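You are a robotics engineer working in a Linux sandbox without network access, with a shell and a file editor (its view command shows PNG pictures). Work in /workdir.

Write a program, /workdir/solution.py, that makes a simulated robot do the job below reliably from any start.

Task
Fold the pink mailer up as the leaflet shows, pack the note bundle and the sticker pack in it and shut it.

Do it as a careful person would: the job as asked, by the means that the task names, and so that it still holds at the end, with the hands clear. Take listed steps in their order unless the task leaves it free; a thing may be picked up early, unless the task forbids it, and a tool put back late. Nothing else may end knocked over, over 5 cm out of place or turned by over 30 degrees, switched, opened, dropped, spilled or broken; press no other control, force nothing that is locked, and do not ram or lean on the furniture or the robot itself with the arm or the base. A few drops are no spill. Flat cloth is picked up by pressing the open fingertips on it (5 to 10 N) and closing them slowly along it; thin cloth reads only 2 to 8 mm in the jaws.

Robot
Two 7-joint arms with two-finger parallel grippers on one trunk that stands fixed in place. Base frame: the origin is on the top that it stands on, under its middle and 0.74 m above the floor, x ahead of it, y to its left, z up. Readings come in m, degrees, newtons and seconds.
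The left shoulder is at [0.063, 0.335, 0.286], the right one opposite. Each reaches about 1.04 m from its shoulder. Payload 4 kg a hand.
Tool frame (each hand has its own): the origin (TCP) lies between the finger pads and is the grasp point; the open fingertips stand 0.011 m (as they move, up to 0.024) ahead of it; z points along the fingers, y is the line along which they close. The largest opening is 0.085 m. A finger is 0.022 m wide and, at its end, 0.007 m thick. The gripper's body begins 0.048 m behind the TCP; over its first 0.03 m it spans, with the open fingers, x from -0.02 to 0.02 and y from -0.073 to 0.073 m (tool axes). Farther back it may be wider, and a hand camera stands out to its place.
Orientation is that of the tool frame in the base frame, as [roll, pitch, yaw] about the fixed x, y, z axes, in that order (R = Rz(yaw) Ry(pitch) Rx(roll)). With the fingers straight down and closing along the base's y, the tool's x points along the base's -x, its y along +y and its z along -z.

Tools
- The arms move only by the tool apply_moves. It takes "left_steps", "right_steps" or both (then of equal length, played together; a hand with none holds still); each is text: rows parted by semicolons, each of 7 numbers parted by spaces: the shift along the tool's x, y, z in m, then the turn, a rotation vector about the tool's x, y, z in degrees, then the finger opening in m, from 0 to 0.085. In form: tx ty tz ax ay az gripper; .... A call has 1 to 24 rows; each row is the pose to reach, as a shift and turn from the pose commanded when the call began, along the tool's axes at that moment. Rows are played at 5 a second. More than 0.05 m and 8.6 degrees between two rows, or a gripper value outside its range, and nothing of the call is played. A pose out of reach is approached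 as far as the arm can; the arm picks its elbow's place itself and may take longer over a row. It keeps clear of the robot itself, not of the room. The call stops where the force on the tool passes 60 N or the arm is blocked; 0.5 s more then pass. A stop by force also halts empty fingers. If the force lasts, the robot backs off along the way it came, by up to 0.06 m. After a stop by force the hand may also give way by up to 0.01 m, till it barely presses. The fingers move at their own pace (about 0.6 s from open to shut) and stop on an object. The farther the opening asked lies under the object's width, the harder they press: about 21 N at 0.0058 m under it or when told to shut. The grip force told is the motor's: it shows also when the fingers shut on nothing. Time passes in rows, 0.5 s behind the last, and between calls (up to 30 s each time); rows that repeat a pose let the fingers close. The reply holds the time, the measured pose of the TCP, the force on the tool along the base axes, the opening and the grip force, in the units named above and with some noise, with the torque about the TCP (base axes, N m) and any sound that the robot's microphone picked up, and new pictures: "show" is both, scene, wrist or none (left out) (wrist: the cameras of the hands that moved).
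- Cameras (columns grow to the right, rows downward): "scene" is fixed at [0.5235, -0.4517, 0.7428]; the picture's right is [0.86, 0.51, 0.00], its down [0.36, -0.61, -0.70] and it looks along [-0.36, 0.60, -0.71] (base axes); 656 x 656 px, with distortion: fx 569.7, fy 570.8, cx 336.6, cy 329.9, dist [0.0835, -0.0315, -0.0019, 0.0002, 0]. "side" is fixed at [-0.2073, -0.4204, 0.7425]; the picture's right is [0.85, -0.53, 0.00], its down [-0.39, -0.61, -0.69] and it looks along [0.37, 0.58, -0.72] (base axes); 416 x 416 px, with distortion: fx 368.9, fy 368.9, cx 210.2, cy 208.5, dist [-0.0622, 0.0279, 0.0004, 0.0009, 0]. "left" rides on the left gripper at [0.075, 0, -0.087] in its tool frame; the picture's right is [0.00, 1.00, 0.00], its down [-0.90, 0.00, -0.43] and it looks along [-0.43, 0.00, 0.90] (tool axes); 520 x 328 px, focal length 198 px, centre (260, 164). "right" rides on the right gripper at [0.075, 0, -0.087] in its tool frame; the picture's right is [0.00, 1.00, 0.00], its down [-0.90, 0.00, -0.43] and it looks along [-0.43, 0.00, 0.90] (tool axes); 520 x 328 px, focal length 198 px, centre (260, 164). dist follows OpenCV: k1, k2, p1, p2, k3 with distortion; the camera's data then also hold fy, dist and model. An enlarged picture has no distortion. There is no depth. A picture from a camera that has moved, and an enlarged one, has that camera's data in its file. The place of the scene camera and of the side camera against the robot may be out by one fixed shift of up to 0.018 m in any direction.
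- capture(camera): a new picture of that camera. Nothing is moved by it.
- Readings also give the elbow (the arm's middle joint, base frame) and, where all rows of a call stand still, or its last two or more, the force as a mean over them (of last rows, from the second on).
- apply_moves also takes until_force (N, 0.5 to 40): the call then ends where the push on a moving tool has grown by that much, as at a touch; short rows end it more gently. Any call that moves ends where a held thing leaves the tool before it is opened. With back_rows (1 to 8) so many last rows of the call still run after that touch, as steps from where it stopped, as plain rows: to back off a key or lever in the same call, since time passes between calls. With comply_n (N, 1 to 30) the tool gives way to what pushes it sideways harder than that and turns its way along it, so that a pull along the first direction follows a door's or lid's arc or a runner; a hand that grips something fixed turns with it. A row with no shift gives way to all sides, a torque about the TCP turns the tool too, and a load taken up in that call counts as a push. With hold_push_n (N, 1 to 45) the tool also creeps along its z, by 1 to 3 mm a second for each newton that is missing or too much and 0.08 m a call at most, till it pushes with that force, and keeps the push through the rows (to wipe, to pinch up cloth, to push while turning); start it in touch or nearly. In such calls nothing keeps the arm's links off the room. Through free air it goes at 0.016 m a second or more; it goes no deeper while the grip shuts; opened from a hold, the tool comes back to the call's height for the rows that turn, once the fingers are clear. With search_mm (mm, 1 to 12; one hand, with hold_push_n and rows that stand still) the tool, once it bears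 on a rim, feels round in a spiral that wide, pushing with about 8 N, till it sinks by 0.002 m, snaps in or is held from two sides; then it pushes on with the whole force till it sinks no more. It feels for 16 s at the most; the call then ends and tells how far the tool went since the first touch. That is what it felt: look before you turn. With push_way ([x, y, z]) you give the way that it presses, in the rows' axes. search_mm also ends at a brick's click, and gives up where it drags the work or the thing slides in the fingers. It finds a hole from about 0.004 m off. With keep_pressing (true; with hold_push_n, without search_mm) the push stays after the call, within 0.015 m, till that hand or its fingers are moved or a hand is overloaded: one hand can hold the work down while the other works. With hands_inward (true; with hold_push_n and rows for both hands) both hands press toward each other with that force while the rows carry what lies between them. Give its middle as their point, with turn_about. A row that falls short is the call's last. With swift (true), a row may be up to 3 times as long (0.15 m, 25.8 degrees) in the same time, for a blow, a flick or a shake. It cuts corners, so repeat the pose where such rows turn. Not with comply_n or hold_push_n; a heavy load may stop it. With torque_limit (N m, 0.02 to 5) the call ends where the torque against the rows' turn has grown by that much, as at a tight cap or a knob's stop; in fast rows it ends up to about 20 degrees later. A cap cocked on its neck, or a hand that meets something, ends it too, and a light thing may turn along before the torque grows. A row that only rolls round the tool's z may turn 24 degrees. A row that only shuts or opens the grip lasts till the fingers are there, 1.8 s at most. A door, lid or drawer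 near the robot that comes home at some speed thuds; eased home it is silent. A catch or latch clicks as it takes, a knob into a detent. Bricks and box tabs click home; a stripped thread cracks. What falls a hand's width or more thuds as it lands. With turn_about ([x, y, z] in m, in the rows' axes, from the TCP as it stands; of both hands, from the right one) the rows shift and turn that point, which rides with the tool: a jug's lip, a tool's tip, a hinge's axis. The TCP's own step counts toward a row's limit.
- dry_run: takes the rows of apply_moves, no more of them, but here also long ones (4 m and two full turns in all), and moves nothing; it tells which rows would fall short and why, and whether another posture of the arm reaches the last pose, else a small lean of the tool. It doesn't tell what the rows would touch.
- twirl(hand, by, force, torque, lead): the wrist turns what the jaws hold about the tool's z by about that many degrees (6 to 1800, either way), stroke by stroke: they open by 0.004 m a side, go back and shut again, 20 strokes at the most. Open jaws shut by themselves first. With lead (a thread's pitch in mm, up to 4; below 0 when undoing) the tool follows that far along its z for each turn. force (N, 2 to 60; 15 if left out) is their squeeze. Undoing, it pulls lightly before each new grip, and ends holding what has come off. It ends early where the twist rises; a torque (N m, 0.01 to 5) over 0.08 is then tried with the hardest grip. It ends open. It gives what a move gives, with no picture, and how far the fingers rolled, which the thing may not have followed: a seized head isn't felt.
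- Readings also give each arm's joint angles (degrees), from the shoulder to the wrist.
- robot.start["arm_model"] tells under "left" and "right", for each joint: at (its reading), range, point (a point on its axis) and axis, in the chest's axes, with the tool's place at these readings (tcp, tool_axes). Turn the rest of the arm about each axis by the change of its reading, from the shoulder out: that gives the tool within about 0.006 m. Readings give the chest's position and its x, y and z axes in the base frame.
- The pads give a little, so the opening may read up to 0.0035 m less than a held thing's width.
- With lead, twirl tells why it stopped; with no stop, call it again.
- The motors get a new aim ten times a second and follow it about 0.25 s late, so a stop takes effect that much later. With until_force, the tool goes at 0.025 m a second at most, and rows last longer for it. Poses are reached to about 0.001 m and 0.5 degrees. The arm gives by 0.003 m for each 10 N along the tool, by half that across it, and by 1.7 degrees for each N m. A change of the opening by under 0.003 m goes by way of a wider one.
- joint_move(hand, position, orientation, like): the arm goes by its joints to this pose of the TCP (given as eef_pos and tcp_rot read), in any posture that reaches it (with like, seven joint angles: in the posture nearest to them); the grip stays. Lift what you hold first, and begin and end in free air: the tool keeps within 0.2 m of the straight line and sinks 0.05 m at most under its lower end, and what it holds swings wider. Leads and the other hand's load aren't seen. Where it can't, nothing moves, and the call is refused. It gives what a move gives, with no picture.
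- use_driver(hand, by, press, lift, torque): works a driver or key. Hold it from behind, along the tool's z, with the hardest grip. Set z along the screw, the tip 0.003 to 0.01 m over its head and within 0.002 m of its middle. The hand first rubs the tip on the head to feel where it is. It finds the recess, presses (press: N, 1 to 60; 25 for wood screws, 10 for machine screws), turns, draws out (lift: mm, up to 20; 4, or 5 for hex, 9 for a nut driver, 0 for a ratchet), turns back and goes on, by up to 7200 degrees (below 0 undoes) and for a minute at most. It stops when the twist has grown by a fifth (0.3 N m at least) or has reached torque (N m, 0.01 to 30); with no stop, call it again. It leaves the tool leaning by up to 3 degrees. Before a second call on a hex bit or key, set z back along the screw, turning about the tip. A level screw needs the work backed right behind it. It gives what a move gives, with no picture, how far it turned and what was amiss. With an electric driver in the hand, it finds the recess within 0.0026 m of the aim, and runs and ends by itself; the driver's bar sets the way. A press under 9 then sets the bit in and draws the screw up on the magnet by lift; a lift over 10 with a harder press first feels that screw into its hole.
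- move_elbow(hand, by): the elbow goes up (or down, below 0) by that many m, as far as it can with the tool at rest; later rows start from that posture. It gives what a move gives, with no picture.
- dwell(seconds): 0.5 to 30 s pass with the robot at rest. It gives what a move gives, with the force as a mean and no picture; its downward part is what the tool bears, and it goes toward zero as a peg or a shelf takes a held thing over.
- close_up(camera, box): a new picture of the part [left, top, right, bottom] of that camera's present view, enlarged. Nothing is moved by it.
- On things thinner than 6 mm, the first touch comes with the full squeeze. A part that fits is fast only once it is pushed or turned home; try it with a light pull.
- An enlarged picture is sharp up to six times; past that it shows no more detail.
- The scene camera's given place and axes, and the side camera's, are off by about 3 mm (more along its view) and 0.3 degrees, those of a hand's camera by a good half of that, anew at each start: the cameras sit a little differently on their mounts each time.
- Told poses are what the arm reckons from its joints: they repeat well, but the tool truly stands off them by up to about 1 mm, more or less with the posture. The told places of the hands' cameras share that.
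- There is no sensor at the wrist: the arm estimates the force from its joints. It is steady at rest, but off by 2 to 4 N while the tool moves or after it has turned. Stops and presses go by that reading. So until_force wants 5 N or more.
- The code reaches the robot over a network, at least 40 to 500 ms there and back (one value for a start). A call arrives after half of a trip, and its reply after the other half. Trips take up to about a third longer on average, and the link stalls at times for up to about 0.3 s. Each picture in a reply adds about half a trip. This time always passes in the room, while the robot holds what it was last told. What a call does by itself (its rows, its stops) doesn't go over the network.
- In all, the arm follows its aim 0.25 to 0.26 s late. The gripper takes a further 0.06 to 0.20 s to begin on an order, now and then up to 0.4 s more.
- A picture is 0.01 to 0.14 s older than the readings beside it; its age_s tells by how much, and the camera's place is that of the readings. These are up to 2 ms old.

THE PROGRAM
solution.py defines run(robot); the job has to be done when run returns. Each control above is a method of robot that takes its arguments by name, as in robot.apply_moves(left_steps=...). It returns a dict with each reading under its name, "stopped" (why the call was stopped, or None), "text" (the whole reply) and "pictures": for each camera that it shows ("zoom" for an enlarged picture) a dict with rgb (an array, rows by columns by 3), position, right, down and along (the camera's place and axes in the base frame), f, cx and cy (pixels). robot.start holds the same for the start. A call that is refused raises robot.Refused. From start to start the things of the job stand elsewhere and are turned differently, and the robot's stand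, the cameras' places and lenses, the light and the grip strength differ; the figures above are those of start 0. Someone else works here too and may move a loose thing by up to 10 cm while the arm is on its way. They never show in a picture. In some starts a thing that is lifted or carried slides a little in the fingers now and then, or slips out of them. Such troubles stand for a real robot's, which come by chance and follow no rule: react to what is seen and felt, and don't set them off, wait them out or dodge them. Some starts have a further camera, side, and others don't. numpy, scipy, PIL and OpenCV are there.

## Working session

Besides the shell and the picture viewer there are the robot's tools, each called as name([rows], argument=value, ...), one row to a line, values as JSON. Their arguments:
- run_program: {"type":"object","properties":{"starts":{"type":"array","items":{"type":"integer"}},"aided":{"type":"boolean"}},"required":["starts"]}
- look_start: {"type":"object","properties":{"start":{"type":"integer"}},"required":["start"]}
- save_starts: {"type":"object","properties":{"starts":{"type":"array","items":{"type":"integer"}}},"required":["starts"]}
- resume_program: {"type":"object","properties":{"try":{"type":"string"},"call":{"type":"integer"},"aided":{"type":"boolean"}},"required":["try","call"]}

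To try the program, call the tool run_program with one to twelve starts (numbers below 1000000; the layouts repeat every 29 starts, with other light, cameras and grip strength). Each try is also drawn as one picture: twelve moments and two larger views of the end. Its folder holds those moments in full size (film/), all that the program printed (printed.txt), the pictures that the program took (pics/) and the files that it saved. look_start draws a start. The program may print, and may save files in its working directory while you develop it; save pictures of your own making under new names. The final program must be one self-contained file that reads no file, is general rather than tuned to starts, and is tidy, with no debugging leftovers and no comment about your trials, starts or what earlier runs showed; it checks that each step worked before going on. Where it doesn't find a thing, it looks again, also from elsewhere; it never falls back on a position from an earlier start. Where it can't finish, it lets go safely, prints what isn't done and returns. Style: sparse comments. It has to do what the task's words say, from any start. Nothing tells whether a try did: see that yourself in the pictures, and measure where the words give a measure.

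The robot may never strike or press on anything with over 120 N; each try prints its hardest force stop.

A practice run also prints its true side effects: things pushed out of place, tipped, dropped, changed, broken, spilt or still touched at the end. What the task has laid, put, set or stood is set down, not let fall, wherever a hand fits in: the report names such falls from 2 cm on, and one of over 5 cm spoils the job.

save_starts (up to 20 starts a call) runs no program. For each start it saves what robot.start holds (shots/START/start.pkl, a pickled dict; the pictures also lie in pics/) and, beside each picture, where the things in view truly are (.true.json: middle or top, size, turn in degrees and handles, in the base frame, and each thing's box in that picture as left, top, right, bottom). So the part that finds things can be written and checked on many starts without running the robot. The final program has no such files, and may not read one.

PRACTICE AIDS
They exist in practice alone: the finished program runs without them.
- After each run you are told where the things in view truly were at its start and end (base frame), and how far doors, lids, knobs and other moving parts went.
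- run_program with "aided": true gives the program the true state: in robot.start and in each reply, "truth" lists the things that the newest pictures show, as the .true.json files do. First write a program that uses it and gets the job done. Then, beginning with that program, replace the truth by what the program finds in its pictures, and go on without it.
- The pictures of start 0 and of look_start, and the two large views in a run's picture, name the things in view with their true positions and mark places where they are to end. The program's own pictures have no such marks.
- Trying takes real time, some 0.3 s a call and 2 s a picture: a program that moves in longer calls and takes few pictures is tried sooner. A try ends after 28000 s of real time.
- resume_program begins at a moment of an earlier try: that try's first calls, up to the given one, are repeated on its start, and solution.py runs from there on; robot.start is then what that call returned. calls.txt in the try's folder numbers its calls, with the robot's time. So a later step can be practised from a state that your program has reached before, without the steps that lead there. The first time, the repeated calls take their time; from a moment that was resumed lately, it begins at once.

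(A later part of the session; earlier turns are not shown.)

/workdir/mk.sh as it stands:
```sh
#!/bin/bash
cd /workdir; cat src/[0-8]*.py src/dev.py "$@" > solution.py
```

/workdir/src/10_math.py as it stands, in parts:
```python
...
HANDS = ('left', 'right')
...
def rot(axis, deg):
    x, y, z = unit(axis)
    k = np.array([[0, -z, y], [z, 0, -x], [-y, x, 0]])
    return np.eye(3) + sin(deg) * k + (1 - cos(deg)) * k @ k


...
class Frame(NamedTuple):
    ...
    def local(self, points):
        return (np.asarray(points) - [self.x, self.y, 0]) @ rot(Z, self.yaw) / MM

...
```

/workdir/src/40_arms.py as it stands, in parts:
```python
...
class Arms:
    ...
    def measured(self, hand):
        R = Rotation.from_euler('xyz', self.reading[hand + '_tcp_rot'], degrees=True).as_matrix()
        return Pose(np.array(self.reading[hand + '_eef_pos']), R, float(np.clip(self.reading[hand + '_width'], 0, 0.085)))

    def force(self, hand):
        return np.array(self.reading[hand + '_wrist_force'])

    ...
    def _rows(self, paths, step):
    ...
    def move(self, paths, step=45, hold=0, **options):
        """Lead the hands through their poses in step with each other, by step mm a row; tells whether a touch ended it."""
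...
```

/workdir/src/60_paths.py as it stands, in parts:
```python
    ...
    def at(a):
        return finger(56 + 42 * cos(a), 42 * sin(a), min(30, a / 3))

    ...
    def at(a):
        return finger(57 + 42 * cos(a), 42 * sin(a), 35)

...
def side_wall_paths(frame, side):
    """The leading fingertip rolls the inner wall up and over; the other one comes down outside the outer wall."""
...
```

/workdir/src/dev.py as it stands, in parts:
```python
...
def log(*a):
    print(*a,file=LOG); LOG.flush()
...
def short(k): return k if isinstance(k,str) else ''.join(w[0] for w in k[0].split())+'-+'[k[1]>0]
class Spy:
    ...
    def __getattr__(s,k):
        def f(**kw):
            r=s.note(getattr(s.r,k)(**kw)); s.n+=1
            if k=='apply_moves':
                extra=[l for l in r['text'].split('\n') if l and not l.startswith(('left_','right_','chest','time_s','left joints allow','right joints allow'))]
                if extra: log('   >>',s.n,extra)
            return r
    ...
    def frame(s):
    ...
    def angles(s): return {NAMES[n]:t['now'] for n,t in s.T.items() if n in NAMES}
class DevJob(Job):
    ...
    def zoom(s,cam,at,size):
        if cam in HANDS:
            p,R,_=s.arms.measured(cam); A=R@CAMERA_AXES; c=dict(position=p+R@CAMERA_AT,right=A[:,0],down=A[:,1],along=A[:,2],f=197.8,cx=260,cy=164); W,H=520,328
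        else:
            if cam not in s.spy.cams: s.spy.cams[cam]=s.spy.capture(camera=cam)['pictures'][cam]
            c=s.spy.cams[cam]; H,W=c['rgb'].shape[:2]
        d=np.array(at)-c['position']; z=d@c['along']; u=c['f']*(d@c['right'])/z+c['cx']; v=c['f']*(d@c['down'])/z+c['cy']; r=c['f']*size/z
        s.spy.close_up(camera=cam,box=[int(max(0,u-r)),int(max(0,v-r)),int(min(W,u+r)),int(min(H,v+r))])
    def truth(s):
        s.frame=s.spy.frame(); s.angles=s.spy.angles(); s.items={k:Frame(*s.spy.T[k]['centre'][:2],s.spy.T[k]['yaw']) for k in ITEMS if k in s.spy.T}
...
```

run_program(starts=[32,30,57], aided=true)

```text
start 32: the program ran to its end; ended at 429 s after 246 calls; force stops 2, the hardest at 62 N; side effects: none; picture: runs/038_start32/film.png
truly, at the start (base frame, m): pink mailer middle [0.133, -0.026, 0.001], turned -81.0 degrees; note bundle middle [0.23, 0.253, 0.009], turned -2.0 degrees; pink mailer inside top [0.137, -0.025, 0.002], turned -81.0 degrees; sticker pack middle [0.27, -0.215, 0.009], turned 0.0 degrees; leaflet middle [0.52, -0.096, 0.133], turned -91.0 degrees; pink mailer right lid wing middle [0.316, -0.098, 0.001], turned to 0.0 degrees (shut 90.0, open 0.0); pink mailer left lid wing middle [0.286, 0.097, 0.001], turned to 0.0 degrees (shut 90.0, open 0.0); pink mailer tuck flap middle [0.378, 0.011, 0.001], turned to -0.0 degrees (shut 90.0, open 0.0); pink mailer lid middle [0.299, -0.001, 0.001], turned to -0.0 degrees (shut 90.0, open 0.0); pink mailer right back ear middle [0.231, -0.12, 0.001], turned to 0.0 degrees (shut 90.0, open 0.0); pink mailer left back ear middle [0.199, 0.094, 0.001], turned to 0.0 degrees (shut 90.0, open 0.0); pink mailer back wall middle [0.217, -0.013, 0.001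], turned to -0.0 degrees (shut 90.0, open 0.0); pink mailer right inner wall middle [0.159, -0.199, 0.001], turned to 0.0 degrees (shut 90.0, open 0.0); pink mailer right wall top middle [0.155, -0.169, 0.001], turned to 0.0 degrees (shut 90.0, open 0.0); pink mailer right outer wall middle [0.15, -0.139, 0.001], turned to -0.0 degrees (shut 90.0, open 0.0); pink mailer left wall top middle [0.112, 0.118, 0.001], turned to 0.0 degrees (shut 90.0, open 0.0)
truly, at the end (base frame, m): pink mailer middle [0.23, 0.0, 0.001], turned 90.0 degrees; note bundle middle [0.32, 0.36, 0.009], turned -60.0 degrees; pink mailer inside top [0.226, 0.0, 0.002], turned 90.0 degrees; sticker pack middle [0.301, -0.24, 0.009], turned 0.0 degrees; pink mailer right wall top middle [0.231, 0.084, 0.058], turned to 90.3 degrees (shut 90.0, open 0.0); pink mailer right lid wing middle [0.143, 0.099, 0.108], turned to 0.1 degrees (shut 90.0, open 0.0); pink mailer left lid wing middle [0.142, -0.099, 0.108], turned to 0.1 degrees (shut 90.0, open 0.0); pink mailer left front ear middle [0.265, -0.092, 0.03], turned to 71.0 degrees (shut 90.0, open 0.0); pink mailer right front ear middle [0.265, 0.083, 0.03], turned to 89.4 degrees (shut 90.0, open 0.0); pink mailer right outer wall middle [0.231, 0.086, 0.03], turned to 89.5 degrees (shut 90.0, open 0.0); pink mailer right inner wall middle [0.231, 0.081, 0.03], turned to 89.0 degrees (shut 90.0, open 0.0); pink mailer right back ear middle [0.196, 0.084, 0.03], turned to 89.4 degrees (shut 90.0, open 0.0); pink mailer left back ear middle [0.196, -0.085, 0.03], turned to 87.4 degrees (shut 90.0, open 0.0); pink mailer left wall top middle [0.23, -0.145, 0.001], turned to -0.0 degrees (shut 90.0, open 0.0); pink mailer left inner wall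 middle [0.229, -0.176, 0.001], turned to -0.0 degrees (shut 90.0, open 0.0); pink mailer tuck flap middle [0.112, 0.0, 0.18], turned to 16.0 degrees (shut 90.0, open 0.0)
truly, parts that move: pink mailer right lid wing turns from 90 (shut) to 0 (open) degrees: 0 at the start, 0 to 0.1 on the way, 0.1 at the end; pink mailer left lid wing turns from 90 (shut) to 0 (open) degrees: 0 at the start, 0 to 0.1 on the way, 0.1 at the end; pink mailer tuck flap turns from 90 (shut) to 0 (open) degrees: -0 at the start, -0 to 47.8 on the way, 16 at the end; pink mailer lid turns from 90 (shut) to 0 (open) degrees: -0 at the start, -47.6 to 19.8 on the way, -22.1 at the end; pink mailer right back ear turns from 90 (shut) to 0 (open) degrees: 0 at the start, -18.4 to 155.2 on the way, 89.4 at the end; pink mailer left back ear turns from 90 (shut) to 0 (open) degrees: 0 at the start, -18.4 to 153.9 on the way, 87.4 at the end; pink mailer back wall turns from 90 (shut) to 0 (open) degrees: -0 at the start, -0 to 146 on the way, 84.3 at the end; pink mailer right inner wall turns from 90 (shut) to 0 (open) degrees: 0 at the start, 0 to 122.1 on the way, 89 at the end

start 30: the program ran to its end; ended at 123 s after 58 calls; force stops 0; side effects: none; picture: runs/038_start30/film.png
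truly, at the start (base frame, m): pink mailer middle [0.19, -0.013, 0.001], turned 107.0 degrees; note bundle middle [0.194, -0.315, 0.009], turned -5.0 degrees; pink mailer inside top [0.186, -0.014, 0.002], turned 107.0 degrees; sticker pack middle [0.049, 0.224, 0.009], turned 14.0 degrees; pink mailer front wall middle [0.27, 0.011, 0.001], turned to 0.0 degrees (shut 90.0, open 0.0); pink mailer right front ear middle [0.238, 0.115, 0.001], turned to -0.0 degrees (shut 90.0, open 0.0); pink mailer left front ear middle [0.3, -0.092, 0.001], turned to -0.0 degrees (shut 90.0, open 0.0); pink mailer left inner wall middle [0.24, -0.181, 0.001], turned to 0.0 degrees (shut 90.0, open 0.0); pink mailer left wall top middle [0.231, -0.152, 0.001], turned to 0.0 degrees (shut 90.0, open 0.0); pink mailer right outer wall middle [0.157, 0.097, 0.001], turned to -0.0 degrees (shut 90.0, open 0.0); pink mailer left outer wall middle [0.223, -0.122, 0.001], turned to -0.0 degrees (shut 90.0, open 0.0); pink mailer right wall top middle [0.148, 0.126, 0.001], turned to 0.0 degrees (shut 90.0, open 0.0); pink mailer right inner wall middle [0.139, 0.155, 0.001], turned to 0.0 degrees (shut 90.0, open 0.0); slotted wall middle [0.222, -0.545, 0.044], turned 90.0 degrees
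truly, at the end (base frame, m): pink mailer middle [0.19, -0.013, 0.001], turned 107.0 degrees; note bundle middle [0.194, -0.315, 0.009], turned -5.0 degrees; pink mailer inside top [0.186, -0.014, 0.002], turned 107.0 degrees; sticker pack middle [0.125, 0.276, 0.009], turned 18.0 degrees; pink mailer right front ear middle [0.238, 0.115, 0.001], turned to -0.0 degrees (shut 90.0, open 0.0); pink mailer left wall top middle [0.231, -0.152, 0.001], turned to 0.0 degrees (shut 90.0, open 0.0); pink mailer left inner wall middle [0.24, -0.181, 0.001], turned to 0.0 degrees (shut 90.0, open 0.0); pink mailer left front ear middle [0.3, -0.092, 0.001], turned to -0.0 degrees (shut 90.0, open 0.0); pink mailer left outer wall middle [0.223, -0.122, 0.001], turned to -0.0 degrees (shut 90.0, open 0.0); pink mailer right wall top middle [0.148, 0.126, 0.001], turned to 0.0 degrees (shut 90.0, open 0.0); pink mailer right outer wall middle [0.157, 0.097, 0.001], turned to -0.0 degrees (shut 90.0, open 0.0); pink mailer front wall middle [0.27, 0.011, 0.001], turned to 0.0 degrees (shut 90.0, open 0.0); pink mailer right inner wall middle [0.139, 0.155, 0.001], turned to 0.0 degrees (shut 90.0, open 0.0); pink mailer left back ear middle [0.141, -0.14, 0.001], turned to 0.0 degrees (shut 90.0, open 0.0); pink mailer back wall middle [0.109, -0.037, 0.001], turned to -0.0 degrees (shut 90.0, open 0.0); pink mailer right back ear middle [0.079, 0.067, 0.001], turned to 0.0 degrees (shut 90.0, open 0.0)
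truly, parts that move: pink mailer front wall turns from 90 (shut) to 0 (open) degrees: 0 at the start, 0 to 0 on the way, 0 at the end; pink mailer right front ear turns from 90 (shut) to 0 (open) degrees: -0 at the start, -0 to -0 on the way, -0 at the end; pink mailer left front ear turns from 90 (shut) to 0 (open) degrees: -0 at the start, -0 to -0 on the way, -0 at the end; pink mailer left inner wall turns from 90 (shut) to 0 (open) degrees: 0 at the start, 0 to 0 on the way, 0 at the end; pink mailer left wall top turns from 90 (shut) to 0 (open) degrees: 0 at the start, 0 to 0 on the way, 0 at the end; pink mailer right outer wall turns from 90 (shut) to 0 (open) degrees: -0 at the start, -0 to -0 on the way, -0 at the end; pink mailer left outer wall turns from 90 (shut) to 0 (open) degrees: -0 at the start, -0 to -0 on the way, -0 at the end; pink mailer right wall top turns from 90 (shut) to 0 (open) degrees: 0 at the start, 0 to 0 on the way, 0 at the end

start 57: the program ran to its end; ended at 380 s after 195 calls; force stops 3, the hardest at 85 N; side effects: none; picture: runs/038_start57/film.png
truly, at the start (base frame, m): pink mailer middle [0.212, -0.016, 0.001], turned 84.0 degrees; note bundle middle [0.27, -0.386, 0.009], turned -47.0 degrees; pink mailer inside top [0.208, -0.016, 0.002], turned 84.0 degrees; sticker pack middle [0.202, 0.329, 0.009], turned -153.0 degrees; pink mailer right front ear middle [0.306, 0.082, 0.001], turned to -0.0 degrees (shut 90.0, open 0.0); pink mailer front wall middle [0.296, -0.026, 0.001], turned to 0.0 degrees (shut 90.0, open 0.0); pink mailer right inner wall middle [0.231, 0.158, 0.001], turned to 0.0 degrees (shut 90.0, open 0.0); pink mailer right wall top middle [0.228, 0.128, 0.001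], turned to 0.0 degrees (shut 90.0, open 0.0); pink mailer right outer wall middle [0.224, 0.097, 0.001], turned to -0.0 degrees (shut 90.0, open 0.0); pink mailer left front ear middle [0.283, -0.133, 0.001], turned to -0.0 degrees (shut 90.0, open 0.0); pink mailer left inner wall middle [0.193, -0.191, 0.001], turned to 0.0 degrees (shut 90.0, open 0.0); pink mailer left wall top middle [0.196, -0.161, 0.001], turned to 0.0 degrees (shut 90.0, open 0.0); pink mailer left outer wall middle [0.199, -0.13, 0.001], turned to -0.0 degrees (shut 90.0, open 0.0); pink mailer right back ear middle [0.141, 0.1, 0.001], turned to 0.0 degrees (shut 90.0, open 0.0); slotted wall middle [0.222, -0.545, 0.044], turned 90.0 degrees; pink mailer back wall middle [0.128, -0.007, 0.001], turned to -0.0 degrees (shut 90.0, open 0.0)
truly, at the end (base frame, m): pink mailer middle [0.226, -0.002, 0.001], turned 90.0 degrees; note bundle middle [0.27, -0.386, 0.009], turned -47.0 degrees; pink mailer inside top [0.222, -0.002, 0.002], turned 90.0 degrees; sticker pack middle [0.28, -0.261, 0.009], turned -150.0 degrees; pink mailer right inner wall middle [0.226, 0.095, 0.066], turned to 37.6 degrees (shut 90.0, open 0.0); pink mailer right wall top middle [0.226, 0.119, 0.048], turned to 55.9 degrees (shut 90.0, open 0.0); pink mailer left front ear middle [0.263, -0.094, 0.031], turned to 70.7 degrees (shut 90.0, open 0.0); pink mailer right front ear middle [0.261, 0.083, 0.031], turned to 86.5 degrees (shut 90.0, open 0.0); pink mailer right lid wing middle [0.125, 0.096, 0.103], turned to 0.2 degrees (shut 90.0, open 0.0); pink mailer left lid wing middle [0.125, -0.101, 0.103], turned to 0.1 degrees (shut 90.0, open 0.0); pink mailer right outer wall middle [0.226, 0.102, 0.023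], turned to 50.9 degrees (shut 90.0, open 0.0); pink mailer right back ear middle [0.188, 0.081, 0.033], turned to 89.0 degrees (shut 90.0, open 0.0); pink mailer left back ear middle [0.188, -0.087, 0.033], turned to 86.8 degrees (shut 90.0, open 0.0); pink mailer left wall top middle [0.227, -0.148, 0.001], turned to -0.2 degrees (shut 90.0, open 0.0); pink mailer left inner wall middle [0.227, -0.178, 0.001], turned to -0.2 degrees (shut 90.0, open 0.0); pink mailer left outer wall middle [0.227, -0.117, 0.001], turned to 0.2 degrees (shut 90.0, open 0.0)
truly, parts that move: pink mailer right front ear turns from 90 (shut) to 0 (open) degrees: -0 at the start, -18.7 to 153 on the way, 86.5 at the end; pink mailer front wall turns from 90 (shut) to 0 (open) degrees: 0 at the start, 0 to 146 on the way, 82.4 at the end; pink mailer right inner wall turns from 90 (shut) to 0 (open) degrees: 0 at the start, 0 to 114.1 on the way, 37.6 at the end; pink mailer right wall top turns from 90 (shut) to 0 (open) degrees: 0 at the start, -1.9 to 105.4 on the way, 55.9 at the end; pink mailer right outer wall turns from 90 (shut) to 0 (open) degrees: -0 at the start, -0.1 to 93.8 on the way, 50.9 at the end; pink mailer left front ear turns from 90 (shut) to 0 (open) degrees: -0 at the start, -45.1 to 155.8 on the way, 70.7 at the end; pink mailer left inner wall turns from 90 (shut) to 0 (open) degrees: 0 at the start, -0.2 to 0 on the way, -0.2 at the end; pink mailer left wall top turns from 90 (shut) to 0 (open) degrees: 0 at the start, -0.2 to 0 on the way, -0.2 at the end
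```

```bash
cd /workdir; cat > tmp/lg.sh <<'EOF'
#!/bin/bash
# lg.sh runprefix [grep pattern]
for R in /workdir/runs/$1*; do echo "## $(basename $R)"; cat $R/log.txt | sed -E 's/ w0.0//g; s/ w85.[0-9]//g; s/ z1 t0//; s/\[ +/[/g; s/  +/ /g; /LOOK/s/ l\[.*\] \(/ (/; s/; the commanded pose is now the measured one//' | grep -E "${2:-.}" | cut -c1-${W:-230}; done
EOF
chmod +x tmp/lg.sh; ls runs | tail -3; tmp/lg.sh 038
```

```text
038_start30
038_start32
038_start57
## 038_start30
4 LOOK survey t6 (190 -13 106.7) 
 items [('n', [0.194, -0.315, 0.009], -5.0, 0), ('s', [0.049, 0.224, 0.009], 14.0, 0)]
8 LOOK survey t11 (190 -13 106.7) 
== clear the note bundle out of the way
== clear the sticker pack out of the way
13 LOOK arrive t26 l[278 -230 239] F[-3 3 0] r[261 91 67] F[3 -1 0] w81.4 (189 -13 106.6) 
 items [('n', [0.194, -0.315, 0.009], -5.0, 0), ('s', [0.125, 0.276, 0.009], 18.0, 0)]
While trying to clear the sticker pack out of the way: the sticker pack has moved.
19 LOOK inspect t39 (190 -13 106.7) 
23 LOOK arrive t48 l[488 -230 259] F[-5 3 1] r[295 -40 64] F[-3 3 1] w80.3 (189 -13 106.6) 
 >> 24 ["right hand out of reach, approached as far as the arm can: row 2 (row 2: the arm would meet the robot's body; short by 0.008 m and 0.0 degrees)"]
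25 gripped t56 l[488 -230 259] F[-5 2 1] r[295 -34 46] F[-4 0 2] w29.5 (189 -13 106.6) 
While trying to clear the sticker pack out of the way: the right hand fell short of its place.
32 LOOK inspect t68 (190 -13 106.7) 
36 LOOK arrive t77 l[488 -229 259] F[-6 3 0] r[295 -42 63] F[-3 3 1] w80.6 (189 -13 106.6) 
 >> 37 ["right hand out of reach, approached as far as the arm can: row 2 (row 2: the arm would meet the robot's body; short by 0.005 m and 0.0 degrees)"]
38 gripped t82 l[488 -229 259] F[-6 4 0] r[296 -34 43] F[-3 2 0] w30.2 (189 -13 106.6) 
While trying to clear the sticker pack out of the way: the right hand fell short of its place.
45 LOOK inspect t95 (190 -13 106.7) 
49 LOOK arrive t104 l[488 -228 261] F[-4 3 0] r[295 -43 63] F[-3 1 -1] w80.6 (189 -13 106.6) 
 >> 50 ["right hand out of reach, approached as far as the arm can: row 2 (row 2: the arm would meet the robot's body; short by 0.004 m and 0.0 degrees)"]
51 gripped t109 l[488 -228 261] F[-4 2 2] r[296 -34 41] F[-4 1 2] w29.5 (189 -13 106.6) 
While trying to clear the sticker pack out of the way: the right hand fell short of its place.
58 LOOK inspect t122 (190 -13 106.7) 
Traceback (most recent call last):
 File "solution.py", line 1131, in run
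 try: main(DevJob(robot))
 ~~~~^^^^^^^^^^^^^^^
 File "solution.py", line 1138, in main
 for step in j.steps(): j.achieve(*step)
 ~~~~~~~~~^^^^^^^
 File "solution.py", line 1121, in achieve
 log('==',what); super().achieve(what,*a)
 ~~~~~~~~~~~~~~~^^^^^^^^^
 File "solution.py", line 773, in achieve
 raise Stuck('could not ' + what)
<run_path>.Stuck: could not clear the sticker pack out of the way
## 038_start32
4 LOOK survey t5 (133 -26 -81.5) 
 items [('n', [0.23, 0.253, 0.009], -2.0, 0), ('s', [0.27, -0.215, 0.009], 0.0, 0)]
8 LOOK survey t9 (133 -26 -81.5) 
== clear the note bundle out of the way
12 LOOK arrive t20 l[-520 216 259] F[-2 -1 -2] r[-259 150 65] F[4 -1 1] w80.3 (133 -26 -81.5) 
14 gripped t25 l[-519 217 259] F[-2 -1 -2] r[-261 136 6] F[5 -1 2] w49.3 (133 -26 -81.4) 
16 carried t28 l[-520 216 259] F[-2 0 -2] r[-355 241 35] F[4 -1 2] w49.3 (133 -26 -81.5) 
18 down t30 l[-520 216 259] F[-2 0 -2] r[-353 241 6] F[5 0 0] w49.3 (133 -26 -81.5) 
24 LOOK inspect t37 (133 -26 -81.5) 
 items [('n', [0.32, 0.36, 0.009], -60.0, 0), ('s', [0.27, -0.215, 0.009], 0.0, 0)]
== clear the sticker pack out of the way
28 LOOK arrive t45 (133 -26 -81.5) 
30 gripped t49 l[207 107 5] F[0 0 -1] w43.2 r[508 63 262] F[5 -1 2] (133 -26 -81.5) 
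32 carried t51 l[236 134 32] F[-1 -2 -2] w43.2 r[508 63 262] F[5 -2 1] (133 -26 -81.5) 
34 down t54 l[237 134 5] F[0 0 -1] w43.2 r[508 63 262] F[5 -2 1] (133 -26 -81.5) 
40 LOOK inspect t60 (133 -26 -81.5) 
 items [('n', [0.32, 0.36, 0.009], -60.0, 0), ('s', [0.301, -0.24, 0.009], 0.0, 0)]
== raise the front wall
== turn the blank
44 LOOK arrive t65 (133 -26 -81.5) 
45 pegs t67 l[-85 229 0] F[-2 0 -1] r[114 118 0] F[4 0 0] (133 -26 -81.5) 
47 turned t74 l[-139 228 3] F[1 0 -2] r[79 156 1] F[5 -6 8] (181 48 -41.6) 
52 LOOK inspect t80 (183 48 -41.5) 
56 LOOK arrive t84 (183 48 -41.5) 
57 pegs t86 l[-87 230 2] F[-3 3 2] r[115 119 -1] F[4 -2 1] (183 48 -41.5) 
58 turned t88 l[-108 231 3] F[1 -1 -1] r[100 133 1] F[3 -6 7] (187 59 -34.5) 
63 LOOK inspect t93 (188 59 -34.6) 
69 LOOK arrive t106 (188 59 -34.6) 
70 pinned t108 l[55 -130 13] F[-2 0 0] r[56 24 2] F[5 -8 20] (188 59 -34.6) 
71 lift t112 l[55 -106 42] F[-2 -4 0] r[56 24 2] F[5 -6 19] (189 61 -34.6) front=46
74 over t121 l[56 -32 19] F[-3 -4 5] r[55 24 2] F[4 -5 19] (189 61 -34.6) front=145 fe-=-16 fe+=-16
83 LOOK inspect t139 (189 61 -34.7) front=83 fe+=-3
== raise the back wall
== bring the mailer within reach
87 LOOK arrive t143 (189 61 -34.7) front=83 fe-=-3 fe+=-3
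88 grip t146 l[30 -56 26] F[-3 0 -1] w1.9 r[333 -234 240] F[2 -3 2] (188 62 -34.5) front=90 fe-=-3 fe+=-3
89 carried t148 l[30 -56 26] F[-3 0 -2] w1.9 r[231 -321 240] F[1 -3 1] (190 50 -15.1) front=90 fe-=-3 fe+=-3
95 LOOK inspect t154 (190 50 -15.0) front=85 fe+=-3
99 LOOK arrive t156 (190 50 -15.0) front=84 fe-=-2 fe+=-3
101 pinned t159 l[0 290 14] F[-2 0 -3] r[-2 -28 4] F[3 -6 22] (191 50 -15.1) front=82 fe+=-3
102 lift t163 l[-1 268 39] F[-4 12 6] r[-2 -27 4] F[3 -8 22] (190 48 -15.4) front=82 fe-=2 fe+=-3 flap=48
106 over t176 l[-2 33 18] F[0 5 7] r[-2 -27 4] F[2 -8 21] (190 48 -15.5) back=146 front=82 be-=-18 lid=-48 be+=-18 fe+=-3 flap=16
113 LOOK inspect t185 (190 48 -15.3) back=77 front=82 be-=-6 lid=-22 be+=-6 fe+=-3 flap=16
== fold in the left ears
== bring the mailer within reach
118 LOOK arrive t195 (191 48 -15.4) back=77 front=82 be-=-6 lid=-22 be+=-6 fe+=-3
119 grip t198 l[29 -56 26] F[0 1 1] w1.9 r[231 -317 240] F[1 -4 0] (190 48 -15.2) back=75 front=90 be-=-6 lid=-23 be+=-6 fe+=-3
120 carried t202 l[29 -56 26] F[2 1 -3] w1.9 r[-321 -105 240] F[-4 -1 0] (226 2 89.9) back=72 front=90 be-=-6 lid=-23 be+=-6 fe+=-3
126 LOOK inspect t210 (225 1 89.8) be-=-6 be+=-6 fe+=-3
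130 LOOK arrive t213 (225 1 89.8) back=72 front=83 be+=-6 fe+=-3
131 pinned t215 l[48 -3 3] F[3 3 24] r[-122 -92 10] F[-5 0 2] (225 1 89.8) back=72 front=83 be+=-6 fe+=-3
132 ear t220 l[48 -3 3] F[3 3 24] r[-49 -27 10] F[-5 -1 2] (225 1 89.8) back=72 front=80 be-=-6 fe-=157 be+=-6 fe+=-3
136 ear t234 l[48 -3 3] F[3 3 23] r[-51 33 8] F[-4 -1 2] (226 1 89.8) back=72 front=80 be-=154 fe-=110 lid=-23 be+=-6 fe+=-3
142 LOOK inspect t238 (226 1 89.8) fe-=70 be+=-6 fe+=-3
== fold in the right ears
== bring the mailer within reach
146 LOOK arrive t242 (226 1 89.8) back=72 front=74 fe-=70 fe+=-3
147 pinned t244 l[123 -92 9] F[1 -1 -2] r[-48 -3 3] F[-6 0 25] (226 1 89.8) back=72 front=74 fe-=70 lid=-23 fe+=-3
148 ear t249 l[50 -26 8] F[2 1 -3] r[-48 -3 2] F[-8 1 26] (226 1 89.8) back=72 front=81 fe-=71 be+=-6 fe+=154
152 ear t262 l[52 33 7] F[1 0 -1] r[-48 -3 2] F[-7 1 26] (226 1 89.8) back=72 front=73 fe-=71 lid=-23 be+=155 fe+=111
158 LOOK inspect t267 (226 1 89.8) fe-=71 fe+=69
== lock the right side wall
== bring the mailer within reach
162 LOOK arrive t269 (226 1 89.8) back=72 front=73 fe-=71 fe+=69
163 pinned t271 l[118 -23 71] F[2 3 -2] r[-48 -3 2] F[-9 2 27] (226 1 89.8) back=72 front=73 fe-=71 fe+=69
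167 squared t284 l[220 -1 15] F[1 3 -1] r[-48 -3 2] F[-8 2 25] (226 2 90.0) back=78 front=84 fe-=71 lid=-23
168 lift t289 l[174 -2 51] F[2 1 -2] r[-48 -3 2] F[-8 1 26] (226 1 90.2) back=77 front=84 fe-=71
169 under t293 l[199 -2 8] F[2 0 -4] r[-48 -3 2] F[-8 1 25] (226 2 90.2) back=77 front=84 fe-=71
171 roll t300 l[79 -6 20] F[1 -4 0] w11.2 r[-48 -3 2] F[-7 2 25] (225 2 90.8) back=89 front=82 fe-=71
173 latch t305 l[86 1 20] F[7 -4 48] w12.5 r[-48 -6 3] F[-5 4 26] (214 1 98.9) back=86 front=82 fe-=71 be+=77
174 latch t307 l[87 2 12] F[8 -3 20] w12.2 r[-48 -6 3] F[-6 4 26] (214 1 99.2) back=78 front=81 fe-=71 be+=79
175 latch t310 l[88 3 12] F[8 -2 21] w11.5 r[-48 -6 3] F[-6 4 26] (214 1 99.3) back=76 front=81 fe-=71
176 latch t312 l[88 3 12] F[9 -2 21] w12.2 r[-48 -6 3] F[-6 4 26] (214 0 99.3) back=76 front=81 fe-=71
177 latch t315 l[89 4 12] F[10 -1 19] w12.2 r[-48 -6 3] F[-6 4 26] (214 0 99.3) back=76 front=82 fe-=71 be+=83
183 LOOK inspect t321 (214 0 99.3) front=82 fe-=71 be+=83
== bring the mailer within reach
187 LOOK arrive t326 (214 0 99.3) back=76 front=82 fe-=71 lid=-21 be+=83
188 grip t329 l[-30 -56 26] F[1 1 0] w1.9 r[-334 -62 240] F[-4 1 0] (215 1 99.3) back=74 front=90 fe-=71 lid=-21 be+=83
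189 carried t331 l[-29 -56 26] F[1 3 -1] w1.9 r[-319 -105 240] F[-4 0 0] (226 0 90.0) back=73 front=90 fe-=71 lid=-21 be+=83
195 LOOK inspect t338 (226 -0 90.0) fe-=71 be+=83
199 LOOK arrive t340 (226 -0 90.0) back=73 front=84 fe-=71 be+=83
200 pinned t342 l[118 -22 71] F[1 1 -4] r[-47 -3 2] F[-7 0 25] (226 -0 90.0) back=73 front=84 fe-=71 be+=83
204 squared t355 l[220 0 15] F[3 2 -1] r[-47 -3 2] F[-7 1 24] (226 0 90.0) back=78 front=84 fe-=71 lid=-22
205 lift t360 l[177 0 53] F[7 3 5] r[-47 -4 2] F[-8 0 25] (225 -1 90.2) back=77 front=84 fe-=71 i+=66 r+=5
206 under t364 l[200 -2 7] F[1 1 -4] r[-47 -4 2] F[-7 0 25] (225 -1 90.2) back=77 front=84 fe-=71 i+=31
208 roll t371 l[80 -2 23] F[-1 3 11] w13.4 r[-47 -3 2] F[-7 0 25] (226 -1 90.2) back=78 front=83 fe-=71 i+=122 r+=46
210 latch t376 l[82 15 15] F[1 -1 31] w12.8 r[-47 -4 3] F[-4 4 26] (219 0 94.3) back=81 front=84 fe-=71 i+=113 r+=61
211 latch t379 l[84 15 15] F[2 -4 30] w12.8 r[-47 -5 3] F[-5 3 26] (219 0 94.3) back=82 front=84 fe-=71 i+=103 r+=73
212 latch t381 l[84 15 15] F[1 -2 32] w12.2 r[-47 -5 3] F[-5 3 26] (219 0 94.3) back=83 front=83 fe-=71 i+=105 r+=73
213 latch t383 l[84 15 15] F[4 -3 28] w12.2 r[-47 -5 3] F[-5 3 26] (219 0 94.3) back=83 front=83 fe-=71 i+=106 r+=73
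214 latch t386 l[84 15 14] F[3 -3 29] w12.2 r[-47 -5 3] F[-5 3 26] (219 0 94.3) back=84 front=84 fe-=71
 >> 215 ['heard: click, click']
220 LOOK inspect t392 l[145 -72 210] F[2 1 -2] w84.8 r[-154 -48 209] F[-4 0 1] w84.8 (219 -0 94.3) fe-=71
== bring the mailer within reach
224 LOOK arrive t394 (219 -0 94.3) back=84 front=84 fe-=71
225 pinned t395 l[118 -22 70] F[2 1 0] r[-48 -2 2] F[-5 2 25] (219 -0 94.3) back=84 front=84 fe-=71
 >> 227 ['stops so far: 1, the hardest at 62 N', 'stopped in row 11 (left hand): the force on the tool passed its limit at 62 N (the readings are from after the stop)']
While trying to lock the right side wall: a move was stopped: stopped in row 11 (left hand): the force on the tool passed its limit at 62 N (the readings are from after the stop).
 >> 228 ['stops so far: 1, the hardest at 62 N']
 >> 229 ['stops so far: 1, the hardest at 62 N']
 >> 230 ['stops so far: 1, the hardest at 62 N']
233 LOOK inspect t410 (224 -1 92.3) fe-=71
== bring the mailer within reach
 >> 234 ['stops so far: 1, the hardest at 62 N']
237 LOOK arrive t412 (224 -1 92.3) back=84 front=84 fe-=71
 >> 238 ['stops so far: 1, the hardest at 62 N']
238 pinned t414 l[118 -23 70] F[2 1 -2] r[-48 -2 3] F[-9 2 26] (224 -1 92.3) back=84 front=84 fe-=71
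 >> 239 ['stops so far: 1, the hardest at 62 N']
 >> 240 ['stops so far: 2, the hardest at 62 N', 'stopped in row 11 (left hand): the force on the tool passed its limit at 62 N (the readings are from after the stop)']
While trying to lock the right side wall: a move was stopped: stopped in row 11 (left hand): the force on the tool passed its limit at 62 N (the readings are from after the stop).
 >> 241 ['stops so far: 2, the hardest at 62 N']
 >> 242 ['stops so far: 2, the hardest at 62 N']
 >> 243 ['stops so far: 2, the hardest at 62 N']
246 LOOK inspect t429 (230 -0 89.8) fe-=71 flap=16
Traceback (most recent call last):
 File "solution.py", line 1131, in run
 try: main(DevJob(robot))
 ~~~~^^^^^^^^^^^^^^^
 File "solution.py", line 1138, in main
 for step in j.steps(): j.achieve(*step)
 ~~~~~~~~~^^^^^^^
 File "solution.py", line 1121, in achieve
 log('==',what); super().achieve(what,*a)
 ~~~~~~~~~~~~~~~^^^^^^^^^
 File "solution.py", line 773, in achieve
 raise Stuck('could not ' + what)
<run_path>.Stuck: could not lock the right side wall
## 038_start57
4 LOOK survey t5 (212 -16 83.7) 
 items [('n', [0.27, -0.386, 0.009], -47.0, 0), ('s', [0.202, 0.329, 0.009], -153.0, 0)]
8 LOOK survey t9 (212 -16 83.7) 
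== clear the note bundle out of the way
== clear the sticker pack out of the way
12 LOOK arrive t18 l[539 3 261] F[9 -7 -3] r[343 35 67] F[1 -3 -3] w80.4 (212 -16 83.7) 
14 gripped t22 l[539 3 261] F[10 -7 -2] r[342 48 10] F[-1 -2 -2] w43.9 (212 -16 83.7) 
16 carried t28 l[539 3 261] F[10 -5 -1] r[-233 -96 35] F[1 -2 -3] w43.9 (212 -16 83.6) 
18 down t31 l[539 3 261] F[10 -4 -1] r[-235 -95 11] F[-3 -4 9] w43.7 (212 -16 83.6) 
24 LOOK inspect t38 (212 -16 83.7) 
 items [('n', [0.27, -0.386, 0.009], -47.0, 0), ('s', [0.28, -0.261, 0.009], -150.0, 0)]
== raise the front wall
== turn the blank
29 LOOK arrive t50 (212 -16 83.7) 
30 pinned t52 l[-25 24 3] F[-2 3 24] r[-25 -131 13] F[0 -2 -5] (212 -16 83.7) 
31 lift t56 l[-25 24 3] F[-2 3 24] r[-25 -106 42] F[0 -7 0] (212 -16 83.7) front=48
34 over t66 l[-25 24 3] F[-2 4 24] r[-25 -31 19] F[0 -6 3] (212 -17 83.7) front=146 fe-=-19 fe+=-19
41 LOOK inspect t80 (212 -17 83.7) front=84 fe-=-5 fe+=-5
== raise the back wall
== bring the mailer within reach
45 LOOK arrive t84 (212 -17 83.7) front=84 fe-=-5 fe+=-5
46 grip t88 l[30 -57 27] F[8 -5 4] w1.9 r[-287 -151 240] F[1 -2 -2] (212 -17 83.4) front=90 fe-=-5 fe+=-5
47 carried t93 l[31 -55 27] F[4 9 0] w1.9 r[231 -319 240] F[1 1 -2] (190 49 -15.2) front=90 fe-=-45 fe+=-5
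53 LOOK inspect t99 (195 43 -11.9) front=84 fe+=-5
57 LOOK arrive t102 (196 43 -11.9) front=84 fe-=-19 fe+=-5
59 pinned t106 l[-1 291 13] F[4 6 0] r[-1 -29 4] F[4 -4 22] (196 43 -11.9) front=81 fe-=-18 fe+=-5
60 lift t110 l[0 268 39] F[3 20 12] r[-1 -29 4] F[5 -6 22] (196 42 -11.9) front=81 fe-=-17 fe+=-5 flap=48
64 over t124 l[0 33 19] F[7 12 9] r[-1 -28 4] F[5 -4 22] (196 42 -12.0) back=145 front=82 be-=-15 fe-=-17 lid=-45 be+=-15 fe+=-5 flap=16
71 LOOK inspect t133 (196 42 -11.7) back=77 front=82 lid=-21 fe+=-5 flap=16
== fold in the left ears
== bring the mailer within reach
76 LOOK arrive t144 (196 42 -11.8) back=77 front=82 fe-=-17 lid=-21 fe+=-5
77 grip t147 l[30 -55 26] F[0 0 -1] w1.9 r[206 -326 241] F[2 2 -4] (197 42 -12.1) back=74 front=90 fe-=-17 lid=-21 fe+=-5
78 carried t152 l[29 -57 26] F[5 -4 0] w1.9 r[-321 -106 241] F[1 -2 -4] (225 2 89.7) back=72 front=90 fe-=-17 lid=-21 fe+=-5
84 LOOK inspect t159 (225 2 89.6) fe-=-17 fe+=-5
88 LOOK arrive t163 (225 2 89.6) back=72 front=84 fe-=-17 fe+=-5
89 pinned t165 l[48 -2 3] F[11 -2 27] r[-122 -93 9] F[-1 -1 -4] (225 2 89.6) back=72 front=84 fe-=-17 lid=-21 fe+=-5
90 ear t171 l[47 -2 3] F[11 -2 28] r[-50 -28 9] F[-1 1 -5] (225 2 89.5) back=72 front=80 fe-=156 fe+=-5
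94 ear t184 l[47 -2 3] F[10 -3 28] r[-52 32 7] F[0 -3 -1] (226 1 89.5) back=71 front=73 be-=154 fe-=111 lid=-21 fe+=-5
100 LOOK inspect t190 (226 1 89.5) fe-=70 fe+=-5
== fold in the right ears
== bring the mailer within reach
104 LOOK arrive t194 (226 1 89.5) back=71 front=74 fe-=70 fe+=-5
105 pinned t197 l[122 -91 9] F[9 -6 0] r[-48 -3 3] F[-5 -1 24] (226 1 89.5) back=71 front=74 fe-=70 fe+=-5
106 ear t203 l[50 -26 9] F[8 -7 -2] r[-48 -3 3] F[-4 -3 25] (226 1 89.5) back=71 front=80 fe-=70 fe+=153
110 ear t216 l[53 34 7] F[6 -6 2] r[-48 -3 3] F[-4 -3 25] (226 2 89.5) back=71 front=74 fe-=70 lid=-21 be+=156 fe+=110
116 LOOK inspect t222 (225 1 89.4) fe-=70 fe+=69
== lock the right side wall
== bring the mailer within reach
120 LOOK arrive t224 (225 1 89.4) back=71 front=74 fe-=70 fe+=69
121 pinned t226 l[118 -22 71] F[5 -4 -2] r[-48 -3 3] F[-5 -1 25] (225 1 89.4) back=71 front=74 fe-=70 fe+=69
125 squared t240 l[219 0 14] F[6 -6 0] r[-48 -4 3] F[-5 -1 25] (225 1 89.4) back=78 front=84 fe-=70
126 lift t245 l[176 0 53] F[11 -4 10] r[-48 -4 3] F[-6 -1 24] (225 1 89.8) back=77 front=84 fe-=70 i+=69 r+=2
127 under t249 l[199 -2 8] F[8 -7 0] r[-48 -4 3] F[-5 0 25] (225 1 89.8) back=77 front=84 fe-=70 i+=33
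 >> 129 ['stops so far: 1, the hardest at 72 N', 'stopped in row 4 (left hand): the force on the tool passed its limit at 72 N (the readings are from after the stop)']
While trying to lock the right side wall: a move was stopped: stopped in row 4 (left hand): the force on the tool passed its limit at 72 N (the readings are from after the stop).
 >> 130 ['stops so far: 1, the hardest at 72 N']
 >> 131 ['stops so far: 1, the hardest at 72 N']
 >> 132 ['stops so far: 1, the hardest at 72 N']
135 LOOK inspect t264 (225 -7 89.3) fe-=70 i+=61 o+=49
== bring the mailer within reach
 >> 136 ['stops so far: 1, the hardest at 72 N']
139 LOOK arrive t267 (223 -14 87.5) back=76 front=84 fe-=70 i+=69 o+=50 r+=2
While trying to lock the right side wall: the mailer has moved.
 >> 140 ['stops so far: 1, the hardest at 72 N']
 >> 141 ['stops so far: 1, the hardest at 72 N']
 >> 142 ['stops so far: 1, the hardest at 72 N']
145 LOOK inspect t273 (223 -15 87.0) front=84 fe-=70 i+=61 o+=49 r+=2
== bring the mailer within reach
 >> 146 ['stops so far: 1, the hardest at 72 N']
149 LOOK arrive t276 (223 -16 86.7) back=76 front=84 fe-=70 i+=78 o+=52 r+=4
 >> 150 ['stops so far: 1, the hardest at 72 N']
150 pinned t278 l[120 -21 71] F[6 -6 1] r[-46 -4 3] F[-4 -2 25] (223 -17 86.6) back=76 front=84 fe-=70 i+=73 o+=52 r+=3
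 >> 151 ['stops so far: 1, the hardest at 72 N']
 >> 152 ['stops so far: 1, the hardest at 72 N']
 >> 153 ['stops so far: 1, the hardest at 72 N']
 >> 154 ['stops so far: 1, the hardest at 72 N']
154 squared t292 l[225 -1 15] F[7 -6 2] r[-43 -5 3] F[-5 -2 25] (221 -20 86.9) back=77 front=84 fe-=70 i+=48 o+=44 r+=58
 >> 155 ['stops so far: 1, the hardest at 72 N']
155 lift t297 l[180 0 51] F[7 -6 1] r[-43 -5 3] F[-5 -2 25] (221 -20 86.9) back=77 front=84 fe-=70 i+=48 o+=44 r+=58
 >> 156 ['stops so far: 1, the hardest at 72 N']
156 under t302 l[205 0 8] F[8 -9 0] r[-43 -5 3] F[-5 -2 25] (221 -20 86.9) back=77 front=84 fe-=70 i+=48 o+=44 r+=58
 >> 157 ['stops so far: 1, the hardest at 72 N', 'stopped in row 24 (left hand): the held thing left the tool']
 >> 158 ['stops so far: 2, the hardest at 84 N', 'stopped in row 5 (left hand): the force on the tool passed its limit at 84 N (the readings are from after the stop)']
While trying to lock the right side wall: a move was stopped: stopped in row 5 (left hand): the force on the tool passed its limit at 84 N (the readings are from after the stop).
 >> 159 ['stops so far: 2, the hardest at 84 N']
 >> 160 ['stops so far: 2, the hardest at 84 N']
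 >> 161 ['stops so far: 2, the hardest at 84 N']
164 LOOK inspect t317 (222 -23 86.7) front=82 fe-=71 i+=54 o+=50 r+=37
== bring the mailer within reach
 >> 165 ['stops so far: 2, the hardest at 84 N']
168 LOOK arrive t324 (222 -23 86.8) back=77 front=82 fe-=71 lid=-22 i+=54 o+=50 r+=37
 >> 169 ['stops so far: 2, the hardest at 84 N']
169 grip t327 l[-30 -57 25] F[5 -5 -2] w1.9 r[-291 -125 240] F[2 -3 -3] (222 -23 86.5) back=75 front=90 fe-=71 i+=54 o+=50 r+=37
 >> 170 ['stops so far: 2, the hardest at 84 N']
170 carried t329 l[-29 -57 26] F[7 -3 -2] w1.9 r[-321 -104 240] F[2 -3 -3] (225 0 90.0) back=72 front=89 fe-=71 i+=54 o+=50 r+=37
 >> 171 ['stops so far: 2, the hardest at 84 N']
 >> 172 ['stops so far: 2, the hardest at 84 N']
 >> 173 ['stops so far: 2, the hardest at 84 N']
176 LOOK inspect t336 (225 0 90.0) fe-=71 i+=54 o+=50 r+=37
 >> 177 ['stops so far: 2, the hardest at 84 N']
180 LOOK arrive t339 (225 0 90.0) back=72 front=84 fe-=71 i+=54 o+=50 r+=37
 >> 181 ['stops so far: 2, the hardest at 84 N']
181 pinned t341 l[119 -23 70] F[6 -5 2] r[-47 -3 3] F[-2 -1 24] (225 0 90.0) back=72 front=84 fe-=71 i+=54 o+=50 r+=37
 >> 182 ['stops so far: 2, the hardest at 84 N']
 >> 183 ['stops so far: 2, the hardest at 84 N']
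 >> 184 ['stops so far: 2, the hardest at 84 N']
 >> 185 ['stops so far: 2, the hardest at 84 N']
185 squared t354 l[221 0 14] F[6 -6 1] r[-47 -3 3] F[-3 -1 24] (225 -0 90.0) back=77 front=84 fe-=71 lid=-22 i+=8 o+=46 r+=78
 >> 186 ['stops so far: 2, the hardest at 84 N']
186 lift t359 l[176 -1 50] F[6 -4 2] r[-47 -3 3] F[-3 -1 24] (225 -0 90.0) back=77 front=84 fe-=71 i+=8 o+=45 r+=78
 >> 187 ['stops so far: 2, the hardest at 84 N']
187 under t363 l[200 -1 7] F[8 -8 -1] r[-47 -3 3] F[-3 -1 23] (225 -0 90.0) back=77 front=84 fe-=71 i+=8 o+=45 r+=78
 >> 188 ['stops so far: 2, the hardest at 84 N']
 >> 189 ['stops so far: 3, the hardest at 85 N', 'stopped in row 4 (left hand): the force on the tool passed its limit at 85 N (the readings are from after the stop)']
While trying to lock the right side wall: a move was stopped: stopped in row 4 (left hand): the force on the tool passed its limit at 85 N (the readings are from after the stop).
 >> 190 ['stops so far: 3, the hardest at 85 N']
 >> 191 ['stops so far: 3, the hardest at 85 N']
 >> 192 ['stops so far: 3, the hardest at 85 N']
195 LOOK inspect t379 (226 -2 90.3) fe-=71 i+=38 o+=51 r+=56
Traceback (most recent call last):
 File "solution.py", line 1131, in run
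 try: main(DevJob(robot))
 ~~~~^^^^^^^^^^^^^^^
 File "solution.py", line 1138, in main
 for step in j.steps(): j.achieve(*step)
 ~~~~~~~~~^^^^^^^
 File "solution.py", line 1121, in achieve
 log('==',what); super().achieve(what,*a)
 ~~~~~~~~~~~~~~~^^^^^^^^^
 File "solution.py", line 773, in achieve
 raise Stuck('could not ' + what)
<run_path>.Stuck: could not lock the right side wall
```

```bash
cd /workdir
python3 - <<'EOF'
p='src/dev.py'; s=open(p).read()
s=s.replace("'right joints allow'))","'right joints allow','stops so far'))")
open(p,'w').write(s)
EOF
cat > exp/a5.py <<'EOF'
N0=127
def A(j,s=1):
    a=j.spy.angles(); f=j.spy.frame(); h=HANDS[s<0]; m=j.arms.measured(h)
    log(j.spy.n+N0,f.local(m.tip).round().astype(int),'w%.0f'%(m.width*1e3),(j.arms.force(h)@rot(Z,f.yaw)).round().astype(int),' '.join('%s=%.0f'%(short(k),a[k]) for k in ['front','back']+[(n,s) for n in ('front ear','back ear','outer','rim','inner')]),'(%.1f %.1f %.1f)'%(f.x*1e3,f.y*1e3,f.yaw))
def main(j):
    j.cam='scene'; j.spy.capture(camera='scene'); j.spy.capture(camera='right'); j.truth()
    arms=j.arms; f=j.frame; A(j)
    ready, lift, under, roll = side_wall_paths(f, 1)
    rows=arms._rows({'left':roll},10)['left']
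    for i,p in enumerate(rows):
        if i<16 and i%3: continue
        try: arms.move({'left':p},step=10)
        finally: A(j)
        if i in (20,24,26): j.zoom('left',f.at((75,0,45)),0.08); j.zoom('right',f.at((75,0,45)),0.08)
EOF
./mk.sh exp/a5.py
```

```text
(no output)
```

resume_program(try="038_start57", call=127, aided=true)

```text
start 57: the program ran to its end; ended at 274 s after 27 calls; force stops 0; side effects: wj mailer is still touched; wj mailer right side is still touched; wj mailer right inner is still touched; picture: runs/039_start57/film.png
truly, at the start (base frame, m): pink mailer middle [0.212, -0.016, 0.001], turned 84.0 degrees; note bundle middle [0.27, -0.386, 0.009], turned -47.0 degrees; pink mailer inside top [0.208, -0.016, 0.002], turned 84.0 degrees; sticker pack middle [0.202, 0.329, 0.009], turned -153.0 degrees; pink mailer right front ear middle [0.306, 0.082, 0.001], turned to -0.0 degrees (shut 90.0, open 0.0); pink mailer front wall middle [0.296, -0.026, 0.001], turned to 0.0 degrees (shut 90.0, open 0.0); pink mailer right inner wall middle [0.231, 0.158, 0.001], turned to 0.0 degrees (shut 90.0, open 0.0); pink mailer right wall top middle [0.228, 0.128, 0.001], turned to 0.0 degrees (shut 90.0, open 0.0); pink mailer right outer wall middle [0.224, 0.097, 0.001], turned to -0.0 degrees (shut 90.0, open 0.0); pink mailer left front ear middle [0.283, -0.133, 0.001], turned to -0.0 degrees (shut 90.0, open 0.0); pink mailer left inner wall middle [0.193, -0.191, 0.001], turned to 0.0 degrees (shut 90.0, open 0.0); pink mailer left wall top middle [0.196, -0.161, 0.001], turned to 0.0 degrees (shut 90.0, open 0.0); pink mailer left outer wall middle [0.199, -0.13, 0.001], turned to -0.0 degrees (shut 90.0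, open 0.0); pink mailer right back ear middle [0.141, 0.1, 0.001], turned to 0.0 degrees (shut 90.0, open 0.0); slotted wall middle [0.222, -0.545, 0.044], turned 90.0 degrees; pink mailer back wall middle [0.128, -0.007, 0.001], turned to -0.0 degrees (shut 90.0, open 0.0)
truly, at the end (base frame, m): pink mailer middle [0.225, 0.001, 0.001], turned 90.0 degrees; note bundle middle [0.27, -0.386, 0.009], turned -47.0 degrees; pink mailer inside top [0.221, 0.001, 0.002], turned 90.0 degrees; sticker pack middle [0.28, -0.261, 0.009], turned -150.0 degrees; pink mailer right inner wall middle [0.225, 0.079, 0.033], turned to 120.3 degrees (shut 90.0, open 0.0); pink mailer right outer wall middle [0.225, 0.087, 0.03], turned to 89.8 degrees (shut 90.0, open 0.0); pink mailer right wall top middle [0.225, 0.085, 0.06], turned to 50.1 degrees (shut 90.0, open 0.0); pink mailer right front ear middle [0.259, 0.085, 0.031], turned to 89.5 degrees (shut 90.0, open 0.0); pink mailer right back ear middle [0.188, 0.085, 0.032], turned to 89.5 degrees (shut 90.0, open 0.0); pink mailer left front ear middle [0.26, -0.091, 0.03], turned to 70.3 degrees (shut 90.0, open 0.0); pink mailer left back ear middle [0.187, -0.083, 0.032], turned to 87.6 degrees (shut 90.0, open 0.0); pink mailer left outer wall middle [0.224, -0.113, 0.001], turned to 0.0 degrees (shut 90.0, open 0.0); pink mailer front wall middle [0.284, 0.001, 0.029], turned to 83.6 degrees (shut 90.0, open 0.0); pink mailer back wall middle [0.163, 0.001, 0.029], turned to 79.0 degrees (shut 90.0, open 0.0); pink mailer left wall top middle [0.224, -0.144, 0.001], turned to -0.0 degrees (shut 90.0, open 0.0); pink mailer right lid wing middle [0.128, 0.1, 0.105], turned to 0.3 degrees (shut 90.0, open 0.0)
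truly, parts that move: pink mailer right front ear turns from 90 (shut) to 0 (open) degrees: -0 at the start, -18.7 to 153 on the way, 89.5 at the end; pink mailer front wall turns from 90 (shut) to 0 (open) degrees: 0 at the start, 0 to 146 on the way, 83.6 at the end; pink mailer right inner wall turns from 90 (shut) to 0 (open) degrees: 0 at the start, 0 to 121.8 on the way, 120.3 at the end; pink mailer right wall top turns from 90 (shut) to 0 (open) degrees: 0 at the start, 0 to 50.1 on the way, 50.1 at the end; pink mailer right outer wall turns from 90 (shut) to 0 (open) degrees: -0 at the start, -0.1 to 92.3 on the way, 89.8 at the end; pink mailer left front ear turns from 90 (shut) to 0 (open) degrees: -0 at the start, -45.1 to 155.8 on the way, 70.3 at the end; pink mailer left inner wall turns from 90 (shut) to 0 (open) degrees: 0 at the start, 0 to 0 on the way, -0 at the end; pink mailer left wall top turns from 90 (shut) to 0 (open) degrees: 0 at the start, 0 to 0 on the way, -0 at the end
```

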